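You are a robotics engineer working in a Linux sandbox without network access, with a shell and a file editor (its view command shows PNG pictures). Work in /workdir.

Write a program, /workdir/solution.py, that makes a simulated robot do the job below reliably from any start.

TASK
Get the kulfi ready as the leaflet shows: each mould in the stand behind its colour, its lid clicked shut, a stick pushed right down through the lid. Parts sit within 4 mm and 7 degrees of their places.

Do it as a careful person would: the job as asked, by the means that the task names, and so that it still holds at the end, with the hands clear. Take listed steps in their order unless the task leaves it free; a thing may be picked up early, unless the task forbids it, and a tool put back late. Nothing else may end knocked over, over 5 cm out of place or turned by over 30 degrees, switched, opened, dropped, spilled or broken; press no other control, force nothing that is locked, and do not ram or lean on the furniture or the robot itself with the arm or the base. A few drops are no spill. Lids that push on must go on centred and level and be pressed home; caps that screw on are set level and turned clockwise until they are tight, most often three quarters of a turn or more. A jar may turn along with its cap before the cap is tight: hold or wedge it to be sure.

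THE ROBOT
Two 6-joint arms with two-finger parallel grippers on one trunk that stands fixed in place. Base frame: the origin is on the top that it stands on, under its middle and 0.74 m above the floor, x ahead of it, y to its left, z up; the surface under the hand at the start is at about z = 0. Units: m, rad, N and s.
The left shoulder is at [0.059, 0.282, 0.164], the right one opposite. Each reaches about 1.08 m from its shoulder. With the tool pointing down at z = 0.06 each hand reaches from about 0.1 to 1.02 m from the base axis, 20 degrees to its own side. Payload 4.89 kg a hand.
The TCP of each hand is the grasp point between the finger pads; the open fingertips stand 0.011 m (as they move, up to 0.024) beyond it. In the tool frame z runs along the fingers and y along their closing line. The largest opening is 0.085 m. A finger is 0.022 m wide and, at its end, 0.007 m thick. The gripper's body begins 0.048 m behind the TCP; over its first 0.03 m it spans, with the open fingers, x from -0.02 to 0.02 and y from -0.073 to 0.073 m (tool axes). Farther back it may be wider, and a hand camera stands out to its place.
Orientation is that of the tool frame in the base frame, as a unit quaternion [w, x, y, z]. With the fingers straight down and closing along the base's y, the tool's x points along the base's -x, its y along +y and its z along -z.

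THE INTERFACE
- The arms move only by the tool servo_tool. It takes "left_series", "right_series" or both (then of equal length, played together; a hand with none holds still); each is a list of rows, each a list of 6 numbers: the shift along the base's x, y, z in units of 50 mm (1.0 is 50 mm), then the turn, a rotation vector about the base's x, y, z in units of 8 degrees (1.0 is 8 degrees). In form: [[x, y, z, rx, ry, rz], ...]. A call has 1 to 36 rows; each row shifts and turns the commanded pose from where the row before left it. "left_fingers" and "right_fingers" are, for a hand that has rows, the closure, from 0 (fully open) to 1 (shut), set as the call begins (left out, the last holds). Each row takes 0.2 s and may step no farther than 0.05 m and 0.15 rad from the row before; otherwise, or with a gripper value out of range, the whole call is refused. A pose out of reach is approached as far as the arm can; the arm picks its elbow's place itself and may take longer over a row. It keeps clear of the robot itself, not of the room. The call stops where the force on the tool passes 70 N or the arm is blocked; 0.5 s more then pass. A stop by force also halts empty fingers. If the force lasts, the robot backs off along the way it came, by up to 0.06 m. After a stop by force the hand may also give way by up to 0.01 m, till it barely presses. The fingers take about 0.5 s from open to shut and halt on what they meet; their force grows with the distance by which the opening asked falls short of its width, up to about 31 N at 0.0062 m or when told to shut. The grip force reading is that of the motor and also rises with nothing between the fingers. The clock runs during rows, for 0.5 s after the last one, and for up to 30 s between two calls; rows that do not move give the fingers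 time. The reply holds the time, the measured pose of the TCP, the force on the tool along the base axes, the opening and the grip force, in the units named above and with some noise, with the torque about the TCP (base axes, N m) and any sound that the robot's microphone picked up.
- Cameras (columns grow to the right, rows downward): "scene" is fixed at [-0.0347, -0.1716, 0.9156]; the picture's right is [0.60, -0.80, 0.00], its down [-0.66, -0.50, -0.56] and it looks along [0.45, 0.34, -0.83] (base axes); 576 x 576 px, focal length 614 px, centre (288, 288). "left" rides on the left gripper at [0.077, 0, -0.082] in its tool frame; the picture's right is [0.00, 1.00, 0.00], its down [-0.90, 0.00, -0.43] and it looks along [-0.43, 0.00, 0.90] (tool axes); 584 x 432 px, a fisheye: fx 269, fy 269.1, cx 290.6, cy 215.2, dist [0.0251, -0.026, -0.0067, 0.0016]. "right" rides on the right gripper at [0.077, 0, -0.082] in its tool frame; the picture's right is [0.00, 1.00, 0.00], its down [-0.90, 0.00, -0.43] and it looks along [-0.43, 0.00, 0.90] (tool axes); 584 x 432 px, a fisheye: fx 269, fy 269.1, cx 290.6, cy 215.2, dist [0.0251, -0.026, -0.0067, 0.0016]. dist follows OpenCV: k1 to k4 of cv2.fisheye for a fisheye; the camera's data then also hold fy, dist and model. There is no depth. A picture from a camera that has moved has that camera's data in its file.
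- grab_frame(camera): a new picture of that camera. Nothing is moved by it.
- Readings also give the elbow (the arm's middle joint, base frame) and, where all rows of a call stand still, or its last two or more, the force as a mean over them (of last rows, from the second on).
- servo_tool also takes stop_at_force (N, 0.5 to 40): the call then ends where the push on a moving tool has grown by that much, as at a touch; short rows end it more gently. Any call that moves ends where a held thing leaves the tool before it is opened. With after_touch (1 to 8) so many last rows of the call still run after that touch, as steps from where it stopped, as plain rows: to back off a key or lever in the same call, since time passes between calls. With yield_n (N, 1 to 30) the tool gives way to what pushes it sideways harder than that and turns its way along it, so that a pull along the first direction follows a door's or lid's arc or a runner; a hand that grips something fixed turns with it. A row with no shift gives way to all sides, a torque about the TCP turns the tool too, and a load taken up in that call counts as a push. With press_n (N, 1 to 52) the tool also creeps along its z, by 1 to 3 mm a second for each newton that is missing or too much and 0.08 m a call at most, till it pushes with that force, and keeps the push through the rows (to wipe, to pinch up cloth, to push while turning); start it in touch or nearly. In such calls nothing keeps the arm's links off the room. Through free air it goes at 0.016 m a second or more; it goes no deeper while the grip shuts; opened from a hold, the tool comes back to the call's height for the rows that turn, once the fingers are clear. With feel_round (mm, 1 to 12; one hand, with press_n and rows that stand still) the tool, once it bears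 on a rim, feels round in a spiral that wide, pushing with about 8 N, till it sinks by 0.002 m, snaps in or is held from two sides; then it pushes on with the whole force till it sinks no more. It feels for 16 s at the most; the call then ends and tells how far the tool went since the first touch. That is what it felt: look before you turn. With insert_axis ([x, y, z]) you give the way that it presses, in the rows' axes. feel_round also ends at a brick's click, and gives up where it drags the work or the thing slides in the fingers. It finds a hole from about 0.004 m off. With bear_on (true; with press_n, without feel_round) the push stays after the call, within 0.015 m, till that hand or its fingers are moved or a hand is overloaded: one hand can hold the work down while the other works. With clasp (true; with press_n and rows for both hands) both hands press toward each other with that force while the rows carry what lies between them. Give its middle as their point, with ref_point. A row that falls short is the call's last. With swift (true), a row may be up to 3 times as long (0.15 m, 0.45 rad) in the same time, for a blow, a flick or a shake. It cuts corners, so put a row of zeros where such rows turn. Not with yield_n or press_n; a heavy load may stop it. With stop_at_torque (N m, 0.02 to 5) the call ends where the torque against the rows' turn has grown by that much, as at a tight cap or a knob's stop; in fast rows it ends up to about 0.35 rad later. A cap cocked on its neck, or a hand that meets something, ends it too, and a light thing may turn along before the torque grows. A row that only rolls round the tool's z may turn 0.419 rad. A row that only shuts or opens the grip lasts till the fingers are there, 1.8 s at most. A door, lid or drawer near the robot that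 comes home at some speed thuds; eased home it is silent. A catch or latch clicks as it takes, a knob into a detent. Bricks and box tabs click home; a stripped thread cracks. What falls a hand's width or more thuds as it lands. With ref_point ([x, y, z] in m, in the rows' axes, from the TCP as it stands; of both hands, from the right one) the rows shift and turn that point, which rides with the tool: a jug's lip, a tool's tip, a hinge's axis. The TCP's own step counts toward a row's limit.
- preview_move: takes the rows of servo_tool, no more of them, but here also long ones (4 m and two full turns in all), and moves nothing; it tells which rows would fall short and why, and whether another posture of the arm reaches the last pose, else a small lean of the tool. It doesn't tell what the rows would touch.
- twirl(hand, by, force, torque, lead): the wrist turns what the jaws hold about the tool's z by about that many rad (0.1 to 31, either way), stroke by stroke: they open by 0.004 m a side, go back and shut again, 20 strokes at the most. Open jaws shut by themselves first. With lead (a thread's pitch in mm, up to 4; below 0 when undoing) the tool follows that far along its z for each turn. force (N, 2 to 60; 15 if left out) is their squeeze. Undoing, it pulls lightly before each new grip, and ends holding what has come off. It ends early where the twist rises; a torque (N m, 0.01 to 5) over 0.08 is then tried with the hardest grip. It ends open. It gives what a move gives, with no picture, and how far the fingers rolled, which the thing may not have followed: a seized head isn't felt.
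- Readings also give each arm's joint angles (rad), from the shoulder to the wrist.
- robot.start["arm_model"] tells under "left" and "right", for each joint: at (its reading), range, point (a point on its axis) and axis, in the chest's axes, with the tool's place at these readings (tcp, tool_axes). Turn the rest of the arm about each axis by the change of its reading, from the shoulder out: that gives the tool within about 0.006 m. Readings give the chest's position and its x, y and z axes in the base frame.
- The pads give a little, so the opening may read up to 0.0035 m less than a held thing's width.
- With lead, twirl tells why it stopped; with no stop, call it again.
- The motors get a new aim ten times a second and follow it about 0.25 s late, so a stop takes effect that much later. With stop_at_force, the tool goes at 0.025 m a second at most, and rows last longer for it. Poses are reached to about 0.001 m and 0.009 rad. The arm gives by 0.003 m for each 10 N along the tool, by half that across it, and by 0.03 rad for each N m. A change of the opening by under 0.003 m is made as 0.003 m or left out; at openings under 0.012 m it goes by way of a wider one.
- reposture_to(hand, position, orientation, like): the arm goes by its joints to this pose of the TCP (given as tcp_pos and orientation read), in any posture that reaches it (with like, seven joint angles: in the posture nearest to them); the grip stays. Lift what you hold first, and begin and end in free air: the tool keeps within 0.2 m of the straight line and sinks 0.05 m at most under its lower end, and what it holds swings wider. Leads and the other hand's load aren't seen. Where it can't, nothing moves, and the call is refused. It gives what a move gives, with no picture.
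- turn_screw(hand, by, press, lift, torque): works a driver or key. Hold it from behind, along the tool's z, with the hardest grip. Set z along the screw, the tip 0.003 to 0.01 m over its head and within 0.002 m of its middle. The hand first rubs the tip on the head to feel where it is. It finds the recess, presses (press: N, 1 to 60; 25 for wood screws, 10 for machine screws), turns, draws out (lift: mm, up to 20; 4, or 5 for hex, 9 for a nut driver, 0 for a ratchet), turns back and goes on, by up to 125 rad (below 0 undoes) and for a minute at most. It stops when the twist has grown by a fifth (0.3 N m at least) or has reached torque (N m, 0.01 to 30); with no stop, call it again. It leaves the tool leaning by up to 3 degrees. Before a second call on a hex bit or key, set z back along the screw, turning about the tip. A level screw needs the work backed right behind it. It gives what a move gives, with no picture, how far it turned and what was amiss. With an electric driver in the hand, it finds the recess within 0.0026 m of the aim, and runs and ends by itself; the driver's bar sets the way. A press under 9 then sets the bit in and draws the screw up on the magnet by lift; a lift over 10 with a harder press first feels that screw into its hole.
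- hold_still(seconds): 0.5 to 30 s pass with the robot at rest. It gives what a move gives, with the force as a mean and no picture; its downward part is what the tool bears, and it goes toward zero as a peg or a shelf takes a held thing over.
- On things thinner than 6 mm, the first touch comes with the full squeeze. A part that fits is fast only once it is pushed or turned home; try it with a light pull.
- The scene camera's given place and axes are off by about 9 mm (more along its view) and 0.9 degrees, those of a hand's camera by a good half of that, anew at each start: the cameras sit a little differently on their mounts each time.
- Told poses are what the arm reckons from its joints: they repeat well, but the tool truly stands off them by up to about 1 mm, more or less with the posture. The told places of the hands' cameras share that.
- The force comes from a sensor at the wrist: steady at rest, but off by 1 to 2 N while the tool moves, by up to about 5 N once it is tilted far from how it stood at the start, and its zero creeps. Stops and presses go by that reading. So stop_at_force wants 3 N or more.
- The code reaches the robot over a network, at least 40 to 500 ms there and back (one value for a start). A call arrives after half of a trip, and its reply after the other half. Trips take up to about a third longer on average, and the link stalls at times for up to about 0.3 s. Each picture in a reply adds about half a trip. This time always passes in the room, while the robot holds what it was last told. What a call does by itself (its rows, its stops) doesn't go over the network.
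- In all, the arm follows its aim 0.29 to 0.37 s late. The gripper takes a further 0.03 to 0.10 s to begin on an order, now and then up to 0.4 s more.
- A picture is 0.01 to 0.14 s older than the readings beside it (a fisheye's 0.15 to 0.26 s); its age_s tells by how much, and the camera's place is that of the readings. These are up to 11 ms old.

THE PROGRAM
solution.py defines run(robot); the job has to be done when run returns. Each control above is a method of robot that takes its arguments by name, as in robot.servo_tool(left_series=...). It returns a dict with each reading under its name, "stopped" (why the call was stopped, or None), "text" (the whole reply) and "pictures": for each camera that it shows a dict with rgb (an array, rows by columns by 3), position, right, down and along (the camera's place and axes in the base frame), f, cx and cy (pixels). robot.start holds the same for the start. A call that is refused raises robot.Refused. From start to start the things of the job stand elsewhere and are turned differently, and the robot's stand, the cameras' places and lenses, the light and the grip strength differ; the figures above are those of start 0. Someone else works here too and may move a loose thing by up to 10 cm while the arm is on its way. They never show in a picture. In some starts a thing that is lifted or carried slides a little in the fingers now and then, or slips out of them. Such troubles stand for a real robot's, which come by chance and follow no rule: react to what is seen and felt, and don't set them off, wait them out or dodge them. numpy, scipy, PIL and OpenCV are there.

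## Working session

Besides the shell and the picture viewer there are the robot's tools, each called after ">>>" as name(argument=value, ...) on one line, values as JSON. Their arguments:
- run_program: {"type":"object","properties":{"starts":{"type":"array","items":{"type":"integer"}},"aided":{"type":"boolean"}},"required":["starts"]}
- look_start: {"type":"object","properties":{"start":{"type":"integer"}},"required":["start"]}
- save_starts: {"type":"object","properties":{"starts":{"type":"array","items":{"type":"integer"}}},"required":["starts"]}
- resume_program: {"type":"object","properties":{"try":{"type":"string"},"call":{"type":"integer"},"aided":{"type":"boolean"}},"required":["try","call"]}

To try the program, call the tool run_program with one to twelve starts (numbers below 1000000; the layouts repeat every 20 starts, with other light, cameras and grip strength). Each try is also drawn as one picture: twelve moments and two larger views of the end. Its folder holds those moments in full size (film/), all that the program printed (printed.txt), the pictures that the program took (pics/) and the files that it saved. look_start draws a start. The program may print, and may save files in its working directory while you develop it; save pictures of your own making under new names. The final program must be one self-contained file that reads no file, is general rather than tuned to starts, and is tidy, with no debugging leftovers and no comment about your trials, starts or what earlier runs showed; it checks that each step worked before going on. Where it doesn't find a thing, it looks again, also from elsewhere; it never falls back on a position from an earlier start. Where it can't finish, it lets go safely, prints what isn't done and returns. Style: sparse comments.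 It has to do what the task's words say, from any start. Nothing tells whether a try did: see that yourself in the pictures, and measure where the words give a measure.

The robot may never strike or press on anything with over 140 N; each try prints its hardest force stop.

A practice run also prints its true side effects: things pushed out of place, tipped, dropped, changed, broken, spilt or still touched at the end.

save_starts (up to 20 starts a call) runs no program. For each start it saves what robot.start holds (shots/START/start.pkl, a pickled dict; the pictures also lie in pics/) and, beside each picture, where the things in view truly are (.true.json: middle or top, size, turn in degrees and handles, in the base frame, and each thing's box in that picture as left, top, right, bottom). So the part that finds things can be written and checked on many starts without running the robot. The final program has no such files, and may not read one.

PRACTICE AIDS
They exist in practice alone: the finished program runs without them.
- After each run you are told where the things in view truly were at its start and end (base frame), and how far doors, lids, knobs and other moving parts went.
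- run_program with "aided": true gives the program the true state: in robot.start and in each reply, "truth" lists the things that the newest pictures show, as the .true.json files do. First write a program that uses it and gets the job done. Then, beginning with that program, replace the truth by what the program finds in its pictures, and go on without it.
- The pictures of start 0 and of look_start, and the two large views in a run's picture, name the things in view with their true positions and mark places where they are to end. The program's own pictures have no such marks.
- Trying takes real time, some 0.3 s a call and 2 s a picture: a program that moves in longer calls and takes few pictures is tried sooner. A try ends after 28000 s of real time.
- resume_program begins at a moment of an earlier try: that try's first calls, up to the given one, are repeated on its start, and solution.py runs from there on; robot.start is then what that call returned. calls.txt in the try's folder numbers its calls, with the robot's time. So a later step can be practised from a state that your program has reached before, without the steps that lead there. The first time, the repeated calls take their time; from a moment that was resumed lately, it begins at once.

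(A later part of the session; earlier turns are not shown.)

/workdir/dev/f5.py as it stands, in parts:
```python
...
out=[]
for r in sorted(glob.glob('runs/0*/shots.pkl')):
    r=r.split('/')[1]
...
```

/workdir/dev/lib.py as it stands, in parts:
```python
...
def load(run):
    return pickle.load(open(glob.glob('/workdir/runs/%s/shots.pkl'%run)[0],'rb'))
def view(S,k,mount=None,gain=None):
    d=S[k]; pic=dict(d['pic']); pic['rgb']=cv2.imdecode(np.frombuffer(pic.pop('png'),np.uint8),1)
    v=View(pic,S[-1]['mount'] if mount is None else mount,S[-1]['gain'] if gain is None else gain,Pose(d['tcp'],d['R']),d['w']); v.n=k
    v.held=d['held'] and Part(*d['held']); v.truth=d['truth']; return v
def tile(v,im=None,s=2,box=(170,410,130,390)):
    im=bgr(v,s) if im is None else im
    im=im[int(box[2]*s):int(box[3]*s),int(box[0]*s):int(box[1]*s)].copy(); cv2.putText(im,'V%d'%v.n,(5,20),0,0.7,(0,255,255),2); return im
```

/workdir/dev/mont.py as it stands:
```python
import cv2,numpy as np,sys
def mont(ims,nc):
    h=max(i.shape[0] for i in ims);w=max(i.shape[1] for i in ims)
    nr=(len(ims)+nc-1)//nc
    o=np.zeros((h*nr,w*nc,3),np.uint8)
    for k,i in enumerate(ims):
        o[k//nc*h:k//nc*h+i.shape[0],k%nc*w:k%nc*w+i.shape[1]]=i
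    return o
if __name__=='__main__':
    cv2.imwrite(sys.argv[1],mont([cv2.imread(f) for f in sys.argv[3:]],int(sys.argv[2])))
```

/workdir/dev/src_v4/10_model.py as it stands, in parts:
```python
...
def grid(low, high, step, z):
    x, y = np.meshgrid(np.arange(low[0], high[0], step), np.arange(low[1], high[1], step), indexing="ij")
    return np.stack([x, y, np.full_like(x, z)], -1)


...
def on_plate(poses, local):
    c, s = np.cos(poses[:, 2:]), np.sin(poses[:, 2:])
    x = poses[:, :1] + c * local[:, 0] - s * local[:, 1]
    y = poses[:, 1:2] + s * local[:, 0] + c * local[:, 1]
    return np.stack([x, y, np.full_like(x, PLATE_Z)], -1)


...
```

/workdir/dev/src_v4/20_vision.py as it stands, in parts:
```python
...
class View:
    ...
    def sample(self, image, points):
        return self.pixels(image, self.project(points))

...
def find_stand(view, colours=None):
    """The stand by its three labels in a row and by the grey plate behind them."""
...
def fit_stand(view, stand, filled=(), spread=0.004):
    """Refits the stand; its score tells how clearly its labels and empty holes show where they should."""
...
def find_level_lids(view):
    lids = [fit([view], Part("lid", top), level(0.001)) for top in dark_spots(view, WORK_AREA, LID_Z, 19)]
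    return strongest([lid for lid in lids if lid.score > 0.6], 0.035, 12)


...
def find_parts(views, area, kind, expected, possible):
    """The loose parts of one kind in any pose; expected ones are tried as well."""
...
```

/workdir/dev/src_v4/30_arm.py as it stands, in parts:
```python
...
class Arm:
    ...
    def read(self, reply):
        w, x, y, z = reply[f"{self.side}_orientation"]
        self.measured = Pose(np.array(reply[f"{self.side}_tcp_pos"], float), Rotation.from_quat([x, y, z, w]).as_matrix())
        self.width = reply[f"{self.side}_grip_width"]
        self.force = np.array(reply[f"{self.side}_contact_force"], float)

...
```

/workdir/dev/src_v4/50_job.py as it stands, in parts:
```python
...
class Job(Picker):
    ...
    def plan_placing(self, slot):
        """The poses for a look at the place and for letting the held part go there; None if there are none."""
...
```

View /workdir/dev/m1.png

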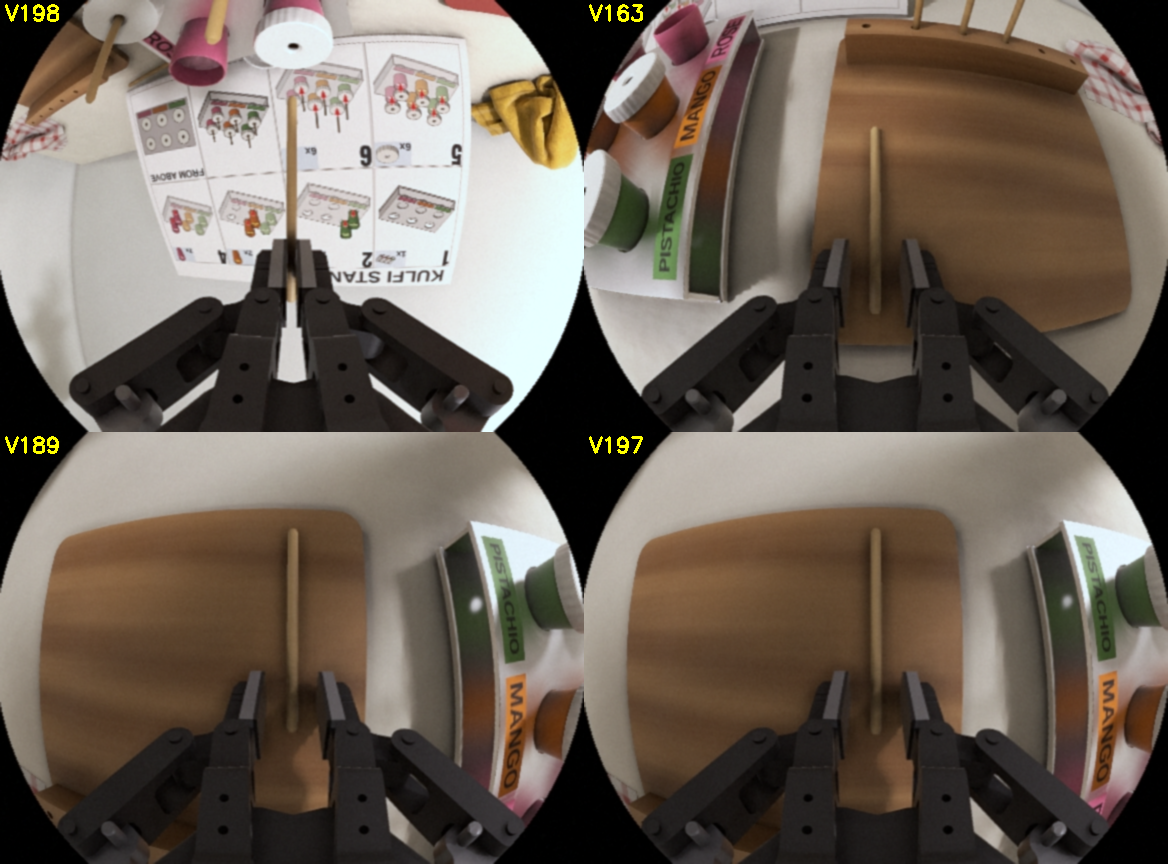

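```bash
cd /workdir && python3 -c "
import sys; sys.path.insert(0,'dev')
from lib import *
S=load('018_start67'); v=view(S,198); print(v.free.mean(), v.free[45,293]); v=view(S,197); print(v.free.mean())
"; dev/tr.sh 018_start60 150 | cut -c1-170 | awk '!/LOOK|survey  ->/' | head -170
```

```text
0.0 0.0
0.6004685
50 == ADVANCE call 45 ('orange', 1) 001000  [12, 12, 12, 12, 12]
52 plan_grasp [orange[(396.6 541.1 83.0) L s0.73]] -> G[P[(396.6 541.1 79.2) tw0] lean0 d4 gap62]
56 fit [[V11], orange[(396.6 541.1 83.0) L s0.73]] -> orange[(398.0 543.3 83.0) L s0.75]
60 fit [[V11, V12], orange[(398.0 543.3 83.0) L s0.75]] -> orange[(396.9 543.7 83.0) L s0.71]
64 plan_placing [[orange, 1]] -> [P[(290.5 212.2 138.2) tw-0], P[(290.5 212.2 78.2) tw-0]]
66 !!! INJECT DROP orange orange[(385.7 506.3 191.8) t0/90]
67 #60 t100 rows2  -> (361.3 432.9 187.9) w50.0 g0 F[0.1, 0.3, -0.3]  thud
69 !!! injected drop of orange
81 find_parts  -> [green[(288.1 541.2 83.0) L s0.69], green[(398.6 466.3 83.0) L s0.62]] 4.0s
82 find_parts  -> [orange[(386.3 505.9 82.0) t11/-111 s0.60]] 3.7s
83 find_parts  -> [pink[(410.6 389.4 83.0) L s0.64], pink[(289.9 465.7 83.0) L s0.61]] 4.2s
87 == ADVANCE call 73 ('green', 0) 001000  [12, 11, 12, 12, 12]
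89 plan_grasp [green[(398.6 466.3 83.0) L s0.62]] -> G[P[(398.6 466.3 79.2) tw-45] lean0 d4 gap62]
93 fit [[V16], green[(398.6 466.3 83.0) L s0.62]] -> green[(399.3 467.2 83.0) L s0.73]
97 fit [[V16, V17], green[(399.3 467.2 83.0) L s0.73]] -> green[(398.9 467.1 83.0) L s0.61]
100 plan_placing [[green, 0]] -> [P[(374.7 273.1 138.3) tw-0], P[(374.7 273.1 78.3) tw-0]]
102 !!! INJECT DROP green green[(399.3 467.4 132.5) t0/-10]
105 !!! injected drop of green
117 find_parts  -> [green[(288.3 541.7 83.0) L s0.65], green[(399.9 469.8 83.0) L s0.67]] 3.1s
118 find_parts  -> [orange[(385.6 508.1 83.0) L s0.63]] 3.4s
119 find_parts  -> [pink[(411.7 389.2 83.0) L s0.68], pink[(289.7 466.0 83.0) L s0.61]] 3.2s
378 == ADVANCE call 320 ('pink', 0) 333311  [12, 12, 12, 12, 12]
380 plan_grasp [lid[(339.5 -140.4 22.0) L s0.76]] -> G[P[(339.5 -140.4 31.9) tw-0] lean0 d6 gap68]
384 fit [[V53], lid[(339.5 -140.4 22.0) L s0.76]] -> lid[(339.9 -140.4 22.0) L s0.83]
388 fit [[V53, V54], lid[(339.9 -140.4 22.0) L s0.83]] -> lid[(339.8 -140.3 22.0) L s0.79]
391 plan_placing [[pink, 0]] -> [P[(400.7 139.7 130.0) tw15], P[(348.6 125.7 95.0) tw15]]
393 !!! INJECT DROP lid lid[(354.8 -70.9 134.9) t0/-88]
394 #334 t536 rows2  -> (370.8 -0.2 144.6) w56.7 g0 F[0.4, -0.9, 0.8]  thud
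396 !!! injected drop of lid
408 find_parts  -> [lid[(259.9 -140.6 22.0) L s0.72], lid[(354.6 -67.4 21.6) L s0.79]] 6.9s
409 find_parts  -> [stick[(428.0 30.0 119.0) L s0.73], stick[(429.1 -78.8 119.0) L s0.71], stick[(429.0 -114.8 119.0) L s0.68], stick[(428.1 -42.1 119.0) 
411 == ADVANCE call 347 ('pink', 1) 333311  [12, 12, 12, 11, 12]
413 plan_grasp [lid[(354.6 -67.4 21.6) L s0.79]] -> G[P[(354.6 -67.4 31.5) tw-0] lean0 d6 gap68]
417 fit [[V58], lid[(354.6 -67.4 21.6) L s0.79]] -> lid[(354.6 -67.3 21.6) L s0.83]
421 fit [[V58, V59], lid[(354.6 -67.3 21.6) L s0.83]] -> lid[(354.6 -67.0 21.6) L s0.80]
425 plan_placing [[pink, 1]] -> [P[(328.9 152.4 130.1) tw15], P[(276.7 138.4 95.1) tw15]]
427 !!! INJECT DROP lid lid[(328.6 152.2 135.3) t0/-83]
430 !!! injected drop of lid
446 find_parts  -> [stick[(429.9 -7.7 119.0) L s0.61], stick[(427.5 30.0 119.0) L s0.44]] 4.9s
482 == ADVANCE call 397 ('pink', 1) 333331  [12, 12, 12, 12, 12]
483 >> search [lid] call 397
494 find_parts  -> [lid[(311.7 174.1 44.0) t180/0 s0.55]] 5.8s
495 find_parts  -> [stick[(431.9 26.7 119.0) L s0.41]] 4.4s
505 plan_grasp [lid[(311.7 174.1 44.0) t180/0 s0.55]] -> None 1.4s
517 find_parts  -> [stick[(427.9 30.5 119.0) L s0.36]] 4.1s
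526 !!! no lid can be gripped
540 find_parts  -> [stick[(428.7 29.7 119.0) L s0.36]] 3.8s
548 == ADVANCE call 425 ('pink', 1) 333331  [12, 12, 12, 11, 12]
549 >> search [lid] call 425
560 find_parts  -> [lid[(312.3 174.3 44.0) t180/0 s0.53]] 6.3s
561 find_parts  -> [stick[(425.3 32.0 119.0) L s0.45]] 4.4s
571 plan_grasp [lid[(312.3 174.3 44.0) t180/0 s0.53]] -> None 1.5s
583 find_parts  -> [stick[(427.7 30.1 119.0) L s0.34]] 4.4s
592 !!! no lid can be gripped
607 find_parts  -> [stick[(427.7 30.2 119.0) L s0.37]] 4.3s
616 == ADVANCE call 454 ('pink', 1) 333331  [12, 12, 12, 10, 12]
617 >> search [lid] call 454
628 find_parts  -> [lid[(312.0 174.5 44.0) t180/0 s0.54]] 6.4s
629 find_parts  -> [stick[(430.5 26.9 119.0) L s0.69]] 4.7s
639 plan_grasp [lid[(312.0 174.5 44.0) t180/0 s0.54]] -> None 1.6s
651 find_parts  -> [stick[(428.1 29.9 119.0) L s0.36]] 4.0s
661 !!! no lid can be gripped
676 find_parts  -> [stick[(428.7 29.6 119.0) L s0.35]] 3.9s
685 == ADVANCE call 483 ('pink', 1) 333331  [12, 12, 12, 9, 12]
686 >> search [lid] call 483
697 find_parts  -> [lid[(311.4 174.4 44.0) t180/0 s0.54]] 5.3s
698 find_parts  -> [stick[(427.0 30.6 119.0) L s0.54]] 3.2s
708 plan_grasp [lid[(311.4 174.4 44.0) t180/0 s0.54]] -> None 1.1s
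720 find_parts  -> [stick[(428.1 30.1 119.0) L s0.35]] 2.8s
730 !!! no lid can be gripped
743 find_parts  -> [lid[(312.7 174.9 44.0) t180/0 s0.52]] 6.4s
744 find_parts  -> [stick[(427.8 30.5 119.0) L s0.37], stick[(421.8 -0.2 119.0) L s0.34]] 4.0s
753 == ADVANCE call 511 ('pink', 1) 333331  [12, 12, 12, 8, 12]
755 plan_grasp [lid[(312.7 174.9 44.0) t180/0 s0.52]] -> None 1.3s
767 find_parts  -> [stick[(428.2 30.0 119.0) L s0.37]] 4.5s
777 !!! no lid can be gripped
792 find_parts  -> [stick[(428.3 29.7 119.0) L s0.36]] 4.7s
801 == ADVANCE call 531 ('pink', 1) 333331  [12, 12, 12, 7, 12]
802 >> search [lid] call 531
813 find_parts  -> [lid[(311.8 174.4 44.0) t180/0 s0.55]] 6.8s
814 find_parts  -> [stick[(427.9 30.1 119.0) L s0.59]] 4.1s
824 plan_grasp [lid[(311.8 174.4 44.0) t180/0 s0.55]] -> None 1.4s
836 find_parts  -> [stick[(428.1 30.1 119.0) L s0.37]] 4.3s
846 !!! no lid can be gripped
859 find_parts  -> [lid[(311.3 175.1 47.6) t173/176 s0.55]] 6.4s
860 find_parts  -> [stick[(429.0 29.6 119.0) L s0.35]] 4.5s
869 == ADVANCE call 559 ('pink', 1) 333331  [12, 12, 12, 6, 12]
870 >> search [lid] call 559
881 find_parts  -> [lid[(311.9 174.7 44.0) t180/0 s0.54]] 6.2s
882 find_parts  -> [stick[(430.1 27.7 119.0) L s0.59]] 4.0s
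892 plan_grasp [lid[(311.9 174.7 44.0) t180/0 s0.54]] -> None 1.4s
904 find_parts  -> [stick[(428.2 30.4 119.0) L s0.36]] 3.8s
914 !!! no lid can be gripped
928 find_parts  -> [stick[(428.5 29.6 119.0) L s0.37]] 4.1s
937 == ADVANCE call 587 ('pink', 1) 333331  [12, 12, 12, 5, 12]
938 >> search [lid] call 587
949 find_parts  -> [lid[(311.6 174.2 44.0) t180/0 s0.55]] 6.4s
950 find_parts  -> [stick[(425.9 31.5 119.0) L s0.57]] 4.1s
960 plan_grasp [lid[(311.6 174.2 44.0) t180/0 s0.55]] -> None 1.3s
972 find_parts  -> [stick[(427.4 30.1 119.0) L s0.36]] 3.9s
982 !!! no lid can be gripped
995 find_parts  -> [lid[(312.3 174.8 44.0) t180/0 s0.54]] 5.9s
996 find_parts  -> [stick[(428.5 29.4 119.0) L s0.34]] 3.3s
1005 == ADVANCE call 615 ('pink', 1) 333331  [12, 12, 12, 4, 12]
1007 plan_grasp [lid[(312.3 174.8 44.0) t180/0 s0.54]] -> None 1.2s
1019 find_parts  -> [stick[(428.5 29.6 119.0) L s0.36]] 3.2s
1029 !!! no lid can be gripped
1043 find_parts  -> [lid[(311.8 174.8 44.0) t180/0 s0.53]] 5.4s
1044 find_parts  -> [stick[(428.3 29.5 119.0) L s0.36]] 3.8s
1053 == ADVANCE call 635 ('pink', 1) 333331  [12, 12, 12, 3, 12]
1055 plan_grasp [lid[(311.8 174.8 44.0) t180/0 s0.53]] -> None 1.3s
1067 find_parts  -> [stick[(429.1 29.5 119.0) L s0.36]] 3.8s
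1077 !!! no lid can be gripped
1092 find_parts  -> [stick[(427.8 30.0 119.0) L s0.37]] 3.6s
1101 == ADVANCE call 655 ('pink', 1) 333331  [12, 12, 12, 2, 12]
1102 >> search [lid] call 655
1114 find_parts  -> [stick[(427.6 30.4 119.0) L s0.50]] 4.5s
1141 find_parts  -> [stick[(428.8 29.9 119.0) L s0.71], stick[(428.3 -114.6 119.0) L s0.70], stick[(427.7 -79.1 119.0) L s0.60], stick[(427.8 -6.8 119.0) L
1171 find_parts  -> [stick[(428.3 -79.1 119.0) L s0.69], stick[(427.6 -115.1 119.0) L s0.52]] 3.8s
1248 == ADVANCE call 770 ('orange', 1) 335331  [12, 12, 12, -5, 12]
1250 plan_grasp [stick[(427.8 -6.8 119.0) L s0.60]] -> G[P[(427.8 -6.8 107.2) tw60] lean0 d12 gap25]
1256 fit [[V180, V181], stick[(427.8 -6.8 119.0) L s0.60]] -> stick[(428.9 -4.9 119.0) L s0.62]
1260 fit [[V180, V181, V182], stick[(428.9 -4.9 119.0) L s0.62]] -> stick[(428.9 -4.8 119.0) L s0.63]
1263 plan_placing [[orange, 1]] -> [P[(289.6 211.4 218.0) tw-0], P[(289.6 211.4 146.0) tw-0]]
1265 !!! INJECT DROP stick stick[(428.9 -4.8 194.4) t0/-140]
1268 !!! injected drop of stick
1279 find_parts  -> [lid[(310.9 148.0 57.0) t41/-154 s0.58]] 7.0s
1280 find_parts  -> [stick[(428.2 -115.9 119.0) L s0.71], stick[(428.1 -150.9 119.0) L s0.66], stick[(425.3 -74.7 111.2) t3/103 s0.65], stick[(422.7 -10.2 
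1324 == ADVANCE call 830 ('green', 1) 535331  [12, 12, 12, -5, 12]
1326 plan_grasp [stick[(428.2 -115.9 119.0) L s0.71]] -> G[P[(428.2 -115.9 107.2) tw60] lean0 d12 gap25]
1332 fit [[V192, V193], stick[(428.2 -115.9 119.0) L s0.71]] -> stick[(428.3 -114.9 119.0) L s0.52]
1336 fit [[V192, V193, V194], stick[(428.3 -114.9 119.0) L s0.52]] -> stick[(428.7 -114.9 119.0) L s0.44]
1339 plan_placing [[green, 1]] -> [P[(304.0 285.1 218.5) tw0], P[(304.0 285.1 146.5) tw0]]
1341 !!! INJECT DROP stick stick[(314.4 249.3 259.4) t0/129]
1342 #847 t1748 rows2  -> (303.5 285.3 248.3) w12.7 g0 F[-0.3, 0.1, -0.1]  thud
1344 !!! injected drop of stick
1359 find_parts  -> [stick[(308.9 271.7 151.8) t10/107 s0.59]] 3.5s
1366 == ADVANCE call 859 ('pink', 0) 535331  [12, 12, 12, -5, 11]
1368 plan_grasp [stick[(428.1 -150.9 119.0) L s0.66]] -> G[P[(428.1 -150.9 107.2) tw0] lean0 d12 gap25]
1374 fit [[V198, V199], stick[(428.1 -150.9 119.0) L s0.66]] -> stick[(428.9 -150.9 119.0) L s0.70]
1378 fit [[V198, V199, V200], stick[(428.9 -150.9 119.0) L s0.70]] -> stick[(428.8 -150.9 119.0) L s0.72]
1381 plan_placing [[pink, 0]] -> [P[(348.5 125.6 217.9) tw-0], P[(348.5 125.6 145.9) tw-0]]
1383 !!! INJECT DROP stick stick[(408.8 -82.4 229.6) L]
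1384 #876 t1801 rows2  -> (389.2 -14.1 217.6) w12.7 g0 F[-0.8, 0.6, 0.3]  thud
1386 !!! injected drop of stick
1397 find_parts  -> [lid[(314.6 144.0 56.8) t71/-50 s0.51]] 5.7s
1398 find_parts  -> [stick[(427.5 -77.7 133.1) t1/100 s0.75], stick[(323.4 -159.1 15.6) t88/-138 s0.65], stick[(429.0 -8.0 119.0) L s0.49]] 4.1s
1442 == ADVANCE call 919 ('green', 1) 535531  [12, 12, 12, -5, 12]
1444 plan_grasp [stick[(427.5 -77.7 133.1) t1/100 s0.75]] -> G[P[(427.6 -77.8 121.3) lean-1,-0 tw-5] lean0 d12 gap25]
1452 find_parts  -> [stick[(428.5 -78.5 119.0) L s0.67], stick[(401.8 -88.4 16.1) t87/42 s0.60]] 1.3s
1454 plan_grasp [stick[(428.5 -78.5 119.0) L s0.67]] -> G[P[(428.5 -78.5 107.2) tw0] lean0 d12 gap25]
1460 fit [[V210, V211, V212, V213, V214], stick[(428.5 -78.5 119.0) L s0.67]] -> stick[(428.9 -78.1 119.0) L s0.64]
1464 fit [[V210, V211, V212, V213, V214, V215], stick[(428.9 -78.1 119.0) L s0.64]] -> stick[(428.9 -78.1 119.0) L s0.66]
1467 plan_placing [[green, 1]] -> [P[(304.0 286.3 218.4) tw-60], P[(304.0 286.3 146.4) tw-60]]
1470 >> set_stick [[green, 1], V216, P[(304.0 286.3 146.4) tw-60]] call 946
1471 fit [[V216], lid[(304.2 286.1 85.0) L]] -> lid[(304.7 287.1 85.0) L s0.76]
1472 lid_hole [V216, (304.7 287.1 85.0)] -> (304.8 286.8 85.0)
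1474 >> probe [(313.4 291.8 85.0), 0.018] call 946
1476 #948 t1933 rows19 {'F': 4} -> (312.7 292.3 183.4) w5.1 g37 F[-0.9, 0.6, 1.0] TOUCH12
1479 probe  -> [(313.3 291.5 85.0), 6.405e-05, True]
1480 >> probe [(304.8 286.8 85.0), 0.008] call 949
1482 #951 t1939 rows9 {'F': 4} -> (304.0 286.6 180.2) w5.1 g36 F[-0.9, 0.5, 0.6] TOUCH8
1485 probe  -> [(303.3 288.1 85.0), 0.003205, True]
1494 == ADVANCE call 960 ('pink', 0) 555531  [12, 12, 12, -5, 12]
1496 plan_grasp [stick[(308.9 271.7 151.8) t10/107 s0.59]] -> G[P[(309.4 269.7 140.2) lean-10,-3 tw-58] lean0 d12 gap25]
1507 !!! the stick doesn't lie as it seemed to
1530 == ADVANCE call 980 ('pink', 0) 555531  [12, 12, 12, -5, 11]
1532 plan_grasp [stick[(401.8 -88.4 16.1) t87/42 s0.60]] -> G[P[(329.5 -154.5 32.3) lean32,-36 tw-138] lean45 d12 gap25]
1540 find_parts  -> [stick[(402.4 -87.2 13.1) t91/43 s0.69]] 0.9s
1542 plan_grasp [stick[(402.4 -87.2 13.1) t91/43 s0.69]] -> G[P[(330.3 -153.8 36.1) lean30,-33 tw-137] lean45 d12 gap25]
```

```bash
cd /workdir && cat > dev/ts.sh <<'E'
#!/bin/sh
# ts.sh run [from] [to] : setbacks only
dev/tr.sh $1 170 ${2:-0} ${3:-999999} | grep -E '!!!|plan_grasp .*( t[0-9]|None)|plan_placing.*None|put_down|search|slid|Trace|Error|find_parts.* t[0-9]' | sed 's/ stick\[([^)]*) L s[0-9.]*\],\?//g; s/find_parts  ->/FP/; s/ [0-9.]*s$//' | grep -v "injected drop" | cut -c1-${W:-150}
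E
chmod +x dev/ts.sh; dev/ts.sh 018_start60 1530 | head -40; echo; dev/ts.sh 018_start62 | head -70
```

```text
1532 plan_grasp [stick[(401.8 -88.4 16.1) t87/42 s0.60]] -> G[P[(329.5 -154.5 32.3) lean32,-36 tw-138] lean45 d12 gap25]
1540 FP [stick[(402.4 -87.2 13.1) t91/43 s0.69]]
1542 plan_grasp [stick[(402.4 -87.2 13.1) t91/43 s0.69]] -> G[P[(330.3 -153.8 36.1) lean30,-33 tw-137] lean45 d12 gap25]
1555 !!! the fingers didn't shut on the stick
1567 FP [stick[(403.9 -92.0 14.6) t88/43 s0.55], stick[(427.1 -165.0 76.5) t48/-114 s0.45], stick[(457.5 -44.9 8.1) t89/90 s0.39]]
1571 plan_grasp [stick[(403.9 -92.0 14.6) t88/43 s0.55]] -> G[P[(331.9 -158.7 33.7) lean32,-34 tw-137] lean45 d12 gap25]
1579 FP [stick[(406.6 -89.6 14.6) t89/43 s0.70], stick[(429.0 -170.4 74.0) t49/-112 s0.41]]
1581 plan_grasp [stick[(406.6 -89.6 14.6) t89/43 s0.70]] -> G[P[(334.4 -156.1 36.2) lean31,-34 tw-137] lean45 d12 gap25]
1593 !!! the fingers didn't shut on the stick
1605 FP [stick[(322.0 -160.5 12.4) t91/-137 s0.63], stick[(432.5 -167.9 68.1) t49/-111 s0.47]]
1609 plan_grasp [stick[(432.5 -167.9 68.1) t49/-111 s0.47]] -> G[P[(435.6 -159.5 60.5) lean46,-17 tw69] lean0 d12 gap25]
1617 FP [stick[(319.8 -161.9 8.7) t91/-138 s0.73]]
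1620 !!! the stick doesn't lie as it seemed to
1632 FP [stick[(320.1 -161.3 12.0) t93/-138 s0.57]]
1636 plan_grasp [stick[(320.1 -161.3 12.0) t93/-138 s0.57]] -> G[P[(392.8 -95.6 36.6) lean-18,20 tw42] lean60 d12 gap25]
1644 FP [stick[(321.7 -159.7 13.1) t91/-138 s0.68]]
1646 plan_grasp [stick[(321.7 -159.7 13.1) t91/-138 s0.68]] -> G[P[(394.3 -93.7 37.6) lean-20,22 tw42] lean60 d12 gap16]
1659 !!! the fingers didn't shut on the stick
1671 FP [stick[(407.6 -90.9 14.6) t89/43 s0.57]]

65 !!! INJECT DROP orange orange[(391.5 502.9 191.5) t0/-90]
80 FP [green[(477.2 415.3 33.0) t82/-44 s0.74], green[(291.6 537.8 83.0) L s0.57]]
81 FP [orange[(375.6 630.5 51.1) t53/100 s0.63]]
101 !!! INJECT DROP green green[(290.4 537.8 132.2) t0/90]
116 FP [green[(361.7 483.3 33.7) t82/-44 s0.77], green[(476.9 415.6 31.4) t83/-44 s0.72]]
117 FP [orange[(383.3 639.8 20.4) t94/89 s0.74]]
174 plan_grasp [green[(476.9 415.6 31.4) t83/-44 s0.72]] -> G[P[(450.7 440.9 41.9) lean26,8 tw-39] lean60 d37 gap57]
182 FP [green[(477.4 416.0 32.0) t84/-43 s0.72]]
184 plan_grasp [green[(477.4 416.0 32.0) t84/-43 s0.72]] -> G[P[(450.6 440.7 43.8) lean27,9 tw-38] lean60 d37 gap57]
195 >> put_down [] call 163
196 plan_grasp [green[(436.9 390.0 29.9) t85/0]] -> None
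197 plan_grasp [green[(431.9 408.4 29.9) t85/30]] -> G[P[(428.5 406.5 42.9) lean-25,16 tw25] lean60 d4 gap62]
204 plan_grasp [orange[(383.3 639.8 20.4) t94/89 s0.74]] -> G[P[(383.2 636.0 24.5) lean-49,1 tw89] lean45 d4 gap62]
212 FP [orange[(383.3 639.5 20.9) t94/89 s0.72]]
214 plan_grasp [orange[(383.3 639.5 20.9) t94/89 s0.72]] -> G[P[(383.2 635.6 25.0) lean-49,1 tw89] lean45 d4 gap62]
246 plan_grasp [green[(431.9 408.4 29.9) t85/30]] -> G[P[(428.5 406.5 42.9) lean-25,16 tw25] lean60 d4 gap62]
254 FP [green[(428.4 411.6 32.2) t84/34 s0.74]]
256 plan_grasp [green[(428.4 411.6 32.2) t84/34 s0.74]] -> G[P[(425.2 409.5 43.2) lean-32,27 tw27] lean45 d4 gap62]
287 plan_grasp [green[(361.7 483.3 33.7) t82/-44 s0.77]] -> G[P[(358.9 486.0 34.9) lean26,27 tw-44] lean45 d4 gap62]
295 FP [green[(361.4 483.2 32.6) t84/-44 s0.75]]
297 plan_grasp [green[(361.4 483.2 32.6) t84/-44 s0.75]] -> G[P[(358.6 485.9 36.2) lean27,28 tw-44] lean45 d4 gap62]
451 !!! INJECT DROP lid lid[(351.3 -105.9 170.4) t0/92]
484 !!! INJECT DROP lid lid[(371.8 121.8 135.1) t0/90]
503 FP [stick[(414.0 6.2 135.3) t23/134 s0.67], stick[(418.4 33.4 147.6) t10/145 s0.62]]
545 >> search [lid] call 459
603 FP [lid[(516.8 -66.9 40.9) t72/120 s0.46]]
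604 FP [stick[(427.6 -81.7 119.0) L s0.70], stick[(444.5 -103.0 20.0) t82/-87 s0.46]] 4.
607 plan_grasp [lid[(516.8 -66.9 40.9) t72/120 s0.46]] -> None
616 FP [stick[(426.2 -9.1 119.0) L s0.61], stick[(429.1 25.6 105.9) t4/-42 s0.64], stick
619 !!! no lid can be gripped
634 >> search [lid] call 524
663 FP [stick[(431.4 -148.3 119.0) L s0.70], stick[(342.4 -176.8 6.3) t92/1 s0.51], stick
713 FP [stick[(634.5 561.0 104.3) t44/34 s0.35]]
737 >> search [lid] call 606
777 FP [stick[(567.8 538.3 66.7) t63/171 s0.33]]
837 FP [stick[(432.1 -148.3 119.0) L s0.64], stick[(243.7 -179.5 12.1) t88/-179 s0.49]] 4
898 !!! INJECT DROP stick stick[(427.5 -7.2 194.6) t0/150]
913 FP [stick[(424.7 -6.9 119.0) L s0.65], stick[(425.6 -145.2 126.0) t6/101 s0.59], stic
959 plan_grasp [stick[(426.5 -43.8 128.0) t1/143 s0.41]] -> G[P[(426.6 -43.8 116.2) tw-37] lean0 d12 gap25]
984 !!! INJECT DROP stick stick[(343.4 202.5 229.1) L]
1002 FP [stick[(218.2 320.8 2.4) t88/-66 s0.48]]
1026 !!! STOP 6 LOST; the commanded pose is now the measured one
1039 FP [stick[(425.9 -80.3 119.0) L s0.59], stick[(422.9 -117.5 129.9) t3/174 s0.59]]
1129 plan_grasp [stick[(218.2 320.8 2.4) t88/-66 s0.48]] -> G[P[(213.4 331.7 22.8) lean25,11 tw-66] lean60 d12 gap25]
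1173 FP [stick[(218.1 321.0 4.7) t87/-67 s0.40]]
1176 plan_grasp [stick[(218.1 321.0 4.7) t87/-67 s0.40]] -> G[P[(213.4 331.9 23.1) lean25,11 tw-67] lean60 d12 gap25]
1190 !!! INJECT DROP stick stick[(269.9 266.4 252.5) t69/-57]
1208 FP [stick[(180.5 351.3 -3.4) t92/103 s0.52], stick[(275.0 227.3 44.1) t90/89 s0.39], stick[(241.3 133.8 108.4) t39/87 s0.34]]
1219 plan_grasp [stick[(180.5 351.3 -3.4) t92/103 s0.52]] -> G[P[(202.9 255.9 21.2) lean27,6 tw-77] lean60 d12 gap25]
1251 FP [stick[(179.8 351.8 2.0) t89/103 s0.49]]
1255 plan_grasp [stick[(179.8 351.8 2.0) t89/103 s0.49]] -> G[P[(202.5 256.3 25.4) lean30,7 tw-77] lean60 d12 gap25]
```

```bash
cd /workdir && dev/ts.sh 018_start65 | head -90
```

```text
81 !!! INJECT DROP orange orange[(341.9 423.8 191.3) t0/-90]
97 FP [orange[(500.3 531.5 8.1) t167/-42 s0.47], orange[(511.8 440.6 88.1) t47/-88 s0.47]]
100 FP [stick[(473.7 478.0 85.9) t39/-159 s0.57]]
117 !!! INJECT DROP green green[(231.8 498.3 132.3) t0/90]
144 FP [green[(232.0 500.7 74.2) t23/-82 s0.72]]
147 FP [lid[(108.6 471.4 25.3) t120/63 s0.47]]
254 plan_grasp [green[(232.0 500.7 74.2) t23/-82 s0.72]] -> G[P[(231.9 502.3 70.7) lean-6,14 tw71] lean30 d4 gap62]
376 >> search [green] call 345
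455 !!! something is in the fingers' way
472 >> search [orange] call 408
525 FP [orange[(514.5 626.1 25.2) t82/78 s0.46]]
530 plan_grasp [orange[(514.5 626.1 25.2) t82/78 s0.46]] -> G[P[(513.7 622.3 26.6) lean-36,8 tw78] lean45 d4 gap62]
541 !!! the orange doesn't lie as it seemed to
553 FP [orange[(343.7 418.6 16.6) t170/-108 s0.48]]
558 >> search [green] call 465
579 FP [orange[(517.5 623.8 26.2) t78/73 s0.47]]
674 FP [stick[(376.0 -129.2 119.0) L s0.67], stick[(364.5 -175.5 141.3) t16/-135 s0.56]] 
678 plan_grasp [orange[(517.5 623.8 26.2) t78/73 s0.47]] -> G[P[(516.4 620.2 25.5) lean-46,14 tw73] lean30 d4 gap62]
689 !!! the orange doesn't lie as it seemed to
706 >> search [orange] call 568
727 FP [orange[(517.3 623.8 25.6) t79/73 s0.47]]
766 FP [green[(214.1 282.1 40.8) t89/85 s0.46]]
783 FP [green[(219.9 277.2 23.5) t115/76 s0.50]]
822 FP [stick[(375.4 -130.3 119.0) L s0.71], stick[(364.6 -175.2 139.3) t15/-135 s0.57]] 
825 plan_grasp [orange[(517.3 623.8 25.6) t79/73 s0.47]] -> G[P[(516.2 620.2 24.9) lean-47,14 tw73] lean30 d4 gap62]
836 !!! the orange doesn't lie as it seemed to
853 >> search [orange] call 671
874 FP [orange[(514.1 626.0 25.5) t83/79 s0.46]]
972 plan_grasp [orange[(514.1 626.0 25.5) t83/79 s0.46]] -> G[P[(513.4 622.2 27.3) lean-37,7 tw79] lean45 d4 gap62]
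983 !!! the orange doesn't lie as it seemed to
1000 >> search [orange] call 774
1021 FP [orange[(517.0 624.2 26.4) t79/74 s0.46]]
1060 FP [green[(213.3 282.7 39.0) t89/85 s0.45]]
1077 FP [green[(219.5 277.5 22.8) t115/77 s0.51]]
1116 FP [stick[(376.4 -128.1 119.0) L s0.62], stick[(373.8 -168.0 103.7) t8/-117 s0.44]] 3
1119 plan_grasp [orange[(517.0 624.2 26.4) t79/74 s0.46]] -> G[P[(516.0 620.5 25.7) lean-47,13 tw74] lean30 d4 gap62]
1130 !!! the orange doesn't lie as it seemed to
1147 >> search [orange] call 877
1168 FP [orange[(514.7 625.6 25.8) t82/78 s0.47]]
1266 plan_grasp [orange[(514.7 625.6 25.8) t82/78 s0.47]] -> G[P[(513.9 621.8 26.6) lean-36,8 tw78] lean45 d4 gap62]
1277 !!! the orange doesn't lie as it seemed to
```

```bash
cd /workdir && cat > dev/t21.py <<'E'
from lib import *
ims=[]
for run,ids in (('018_start67',(85,86,87)),('018_start60',None),('018_start62',None)):
    S=load(run)
    if ids is None:
        L=open('runs/%s/log.txt'%run).read().split('\n')
        lo={'018_start60':505,'018_start62':545}[run]
        ids=[int(l.split()[1][1:]) for l in L[lo:] if l.strip().startswith('LOOK')][:3]
    print(run,ids)
    for k in ids:
        v=view(S,k); ims.append(tile(v,s=1.3,box=(110,470,70,370)))
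    print([(t['centre'],t.get('tilt'),t.get('foot_top_z')) for t in v.truth if 'lid' in t['name']])
cv2.imwrite('dev/m1.png',mont(ims,3))
E
python3 dev/t21.py
```

```text
018_start67 (85, 86, 87)
[([0.36, 0.066, 0.079], 0, [0.072, 0.085]), ([0.286, 0.061, 0.079], 0, [0.072, 0.085]), ([0.43, 0.144, 0.079], 0, [0.072, 0.085])]
018_start60 [69, 70, 71]
[([0.29, 0.213, 0.079], 0, [0.072, 0.085]), ([0.304, 0.286, 0.079], 0, [0.072, 0.085]), ([0.347, 0.125, 0.08], 0, [0.073, 0.086])]
018_start62 [80, 81, 82]
[([0.319, 0.198, 0.079], 0, [0.072, 0.085]), ([0.321, 0.273, 0.079], 0, [0.072, 0.085]), ([0.39, 0.122, 0.079], 0, [0.072, 0.085])]
```

View /workdir/dev/m1.png

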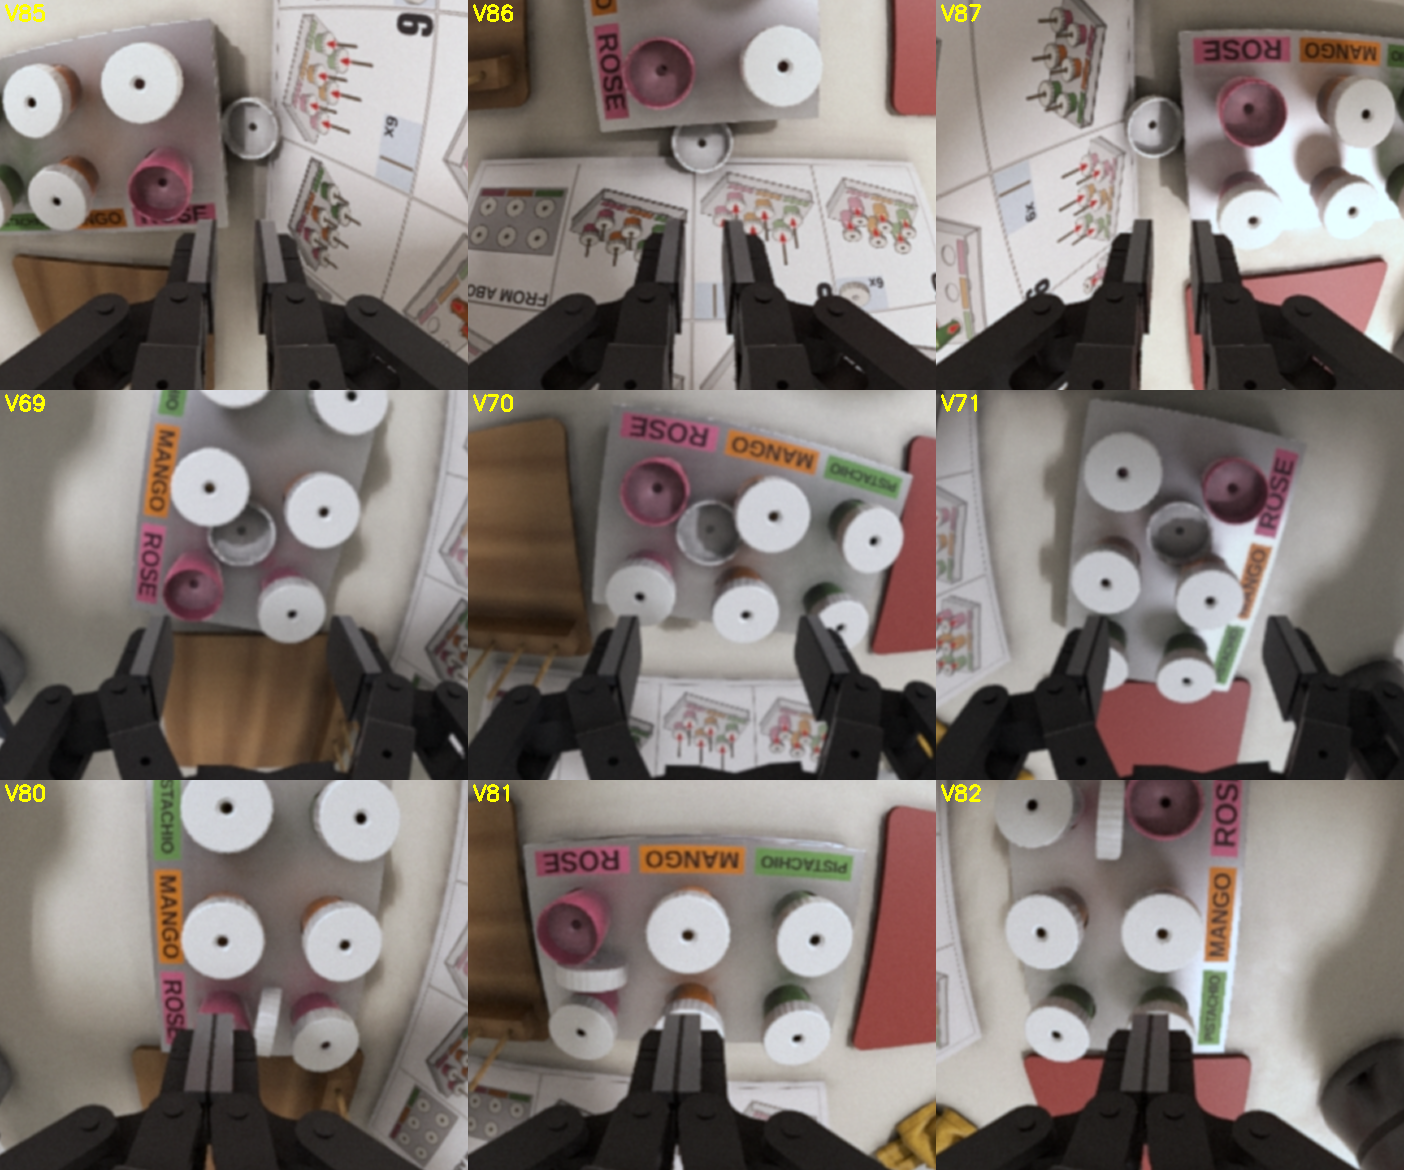

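```bash
cd /workdir && cat > dev/t22.py <<'E'
from lib import *
import os,re
seen={}
for p in sorted(glob.glob('runs/0*/shots.pkl'))[::-1]:
    run=p.split('/')[1]; k=int(run.split('start')[1])%20
    if k in seen or int(run[:3])<5 or int(run[:3]) in (17,11,8): continue
    try:
        S=load(run); v=view(S,0)
    except Exception as e: print(run,'x',e); continue
    lids=find_level_lids(v); st=fit_stand(v,find_stand(v))
    if len(lids)<6: print(run,len(lids)); continue
    seen[k]=(run,v,lids,st)
ims=[]
for k in sorted(seen):
    run,v,lids,st=seen[k]
    pts=grid((0.38,-0.15),(0.62,0.55),0.001,0.0)
    im=(np.clip(v.sample(v.rgb,pts),0,1)*255).astype(np.uint8)[:,:,::-1].copy()
    f=np.mean([l.top for l in lids],0)[0]+0.168
    sx=on_plate(st.pose[None],np.array(list(product((-.118,.118),(-.08,.08)))))[0,:,0].max()
    for x in range(0,700,40): cv2.line(im,(x,int((f-0.38)*1000)),(x+8,int((f-0.38)*1000)),(0,0,255),1)
    cv2.putText(im,'%d f%.0f sx%.0f'%(k,f*1e3,sx*1e3),(5,230),0,0.6,(0,255,255),2)
    ims.append(im[30:]); print(k,run,'%.0f %.0f'%(f*1e3,sx*1e3),np.degrees(st.pose[2]).round())
cv2.imwrite('dev/m1.png',mont(ims[:12],2)); cv2.imwrite('dev/m2.png',mont(ims[12:],2))
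E
python3 dev/t22.py
```

```text
010_start33 5
0 018_start60 468 416 260.0
1 016_start21 466 429 267.0
2 018_start62 467 427 269.0
3 016_start23 368 309 267.0
4 010_start24 466 441 279.0
5 018_start65 415 348 270.0
6 010_start26 413 363 265.0
7 018_start67 467 482 5.0
8 012_start48 418 433 165.0
9 009_start9 468 420 274.0
10 016_start10 467 417 278.0
11 009_start11 466 431 261.0
12 016_start32 416 340 268.0
14 016_start34 467 425 265.0
16 009_start16 467 416 269.0
17 010_start37 465 436 263.0
19 010_start39 418 355 270.0
```

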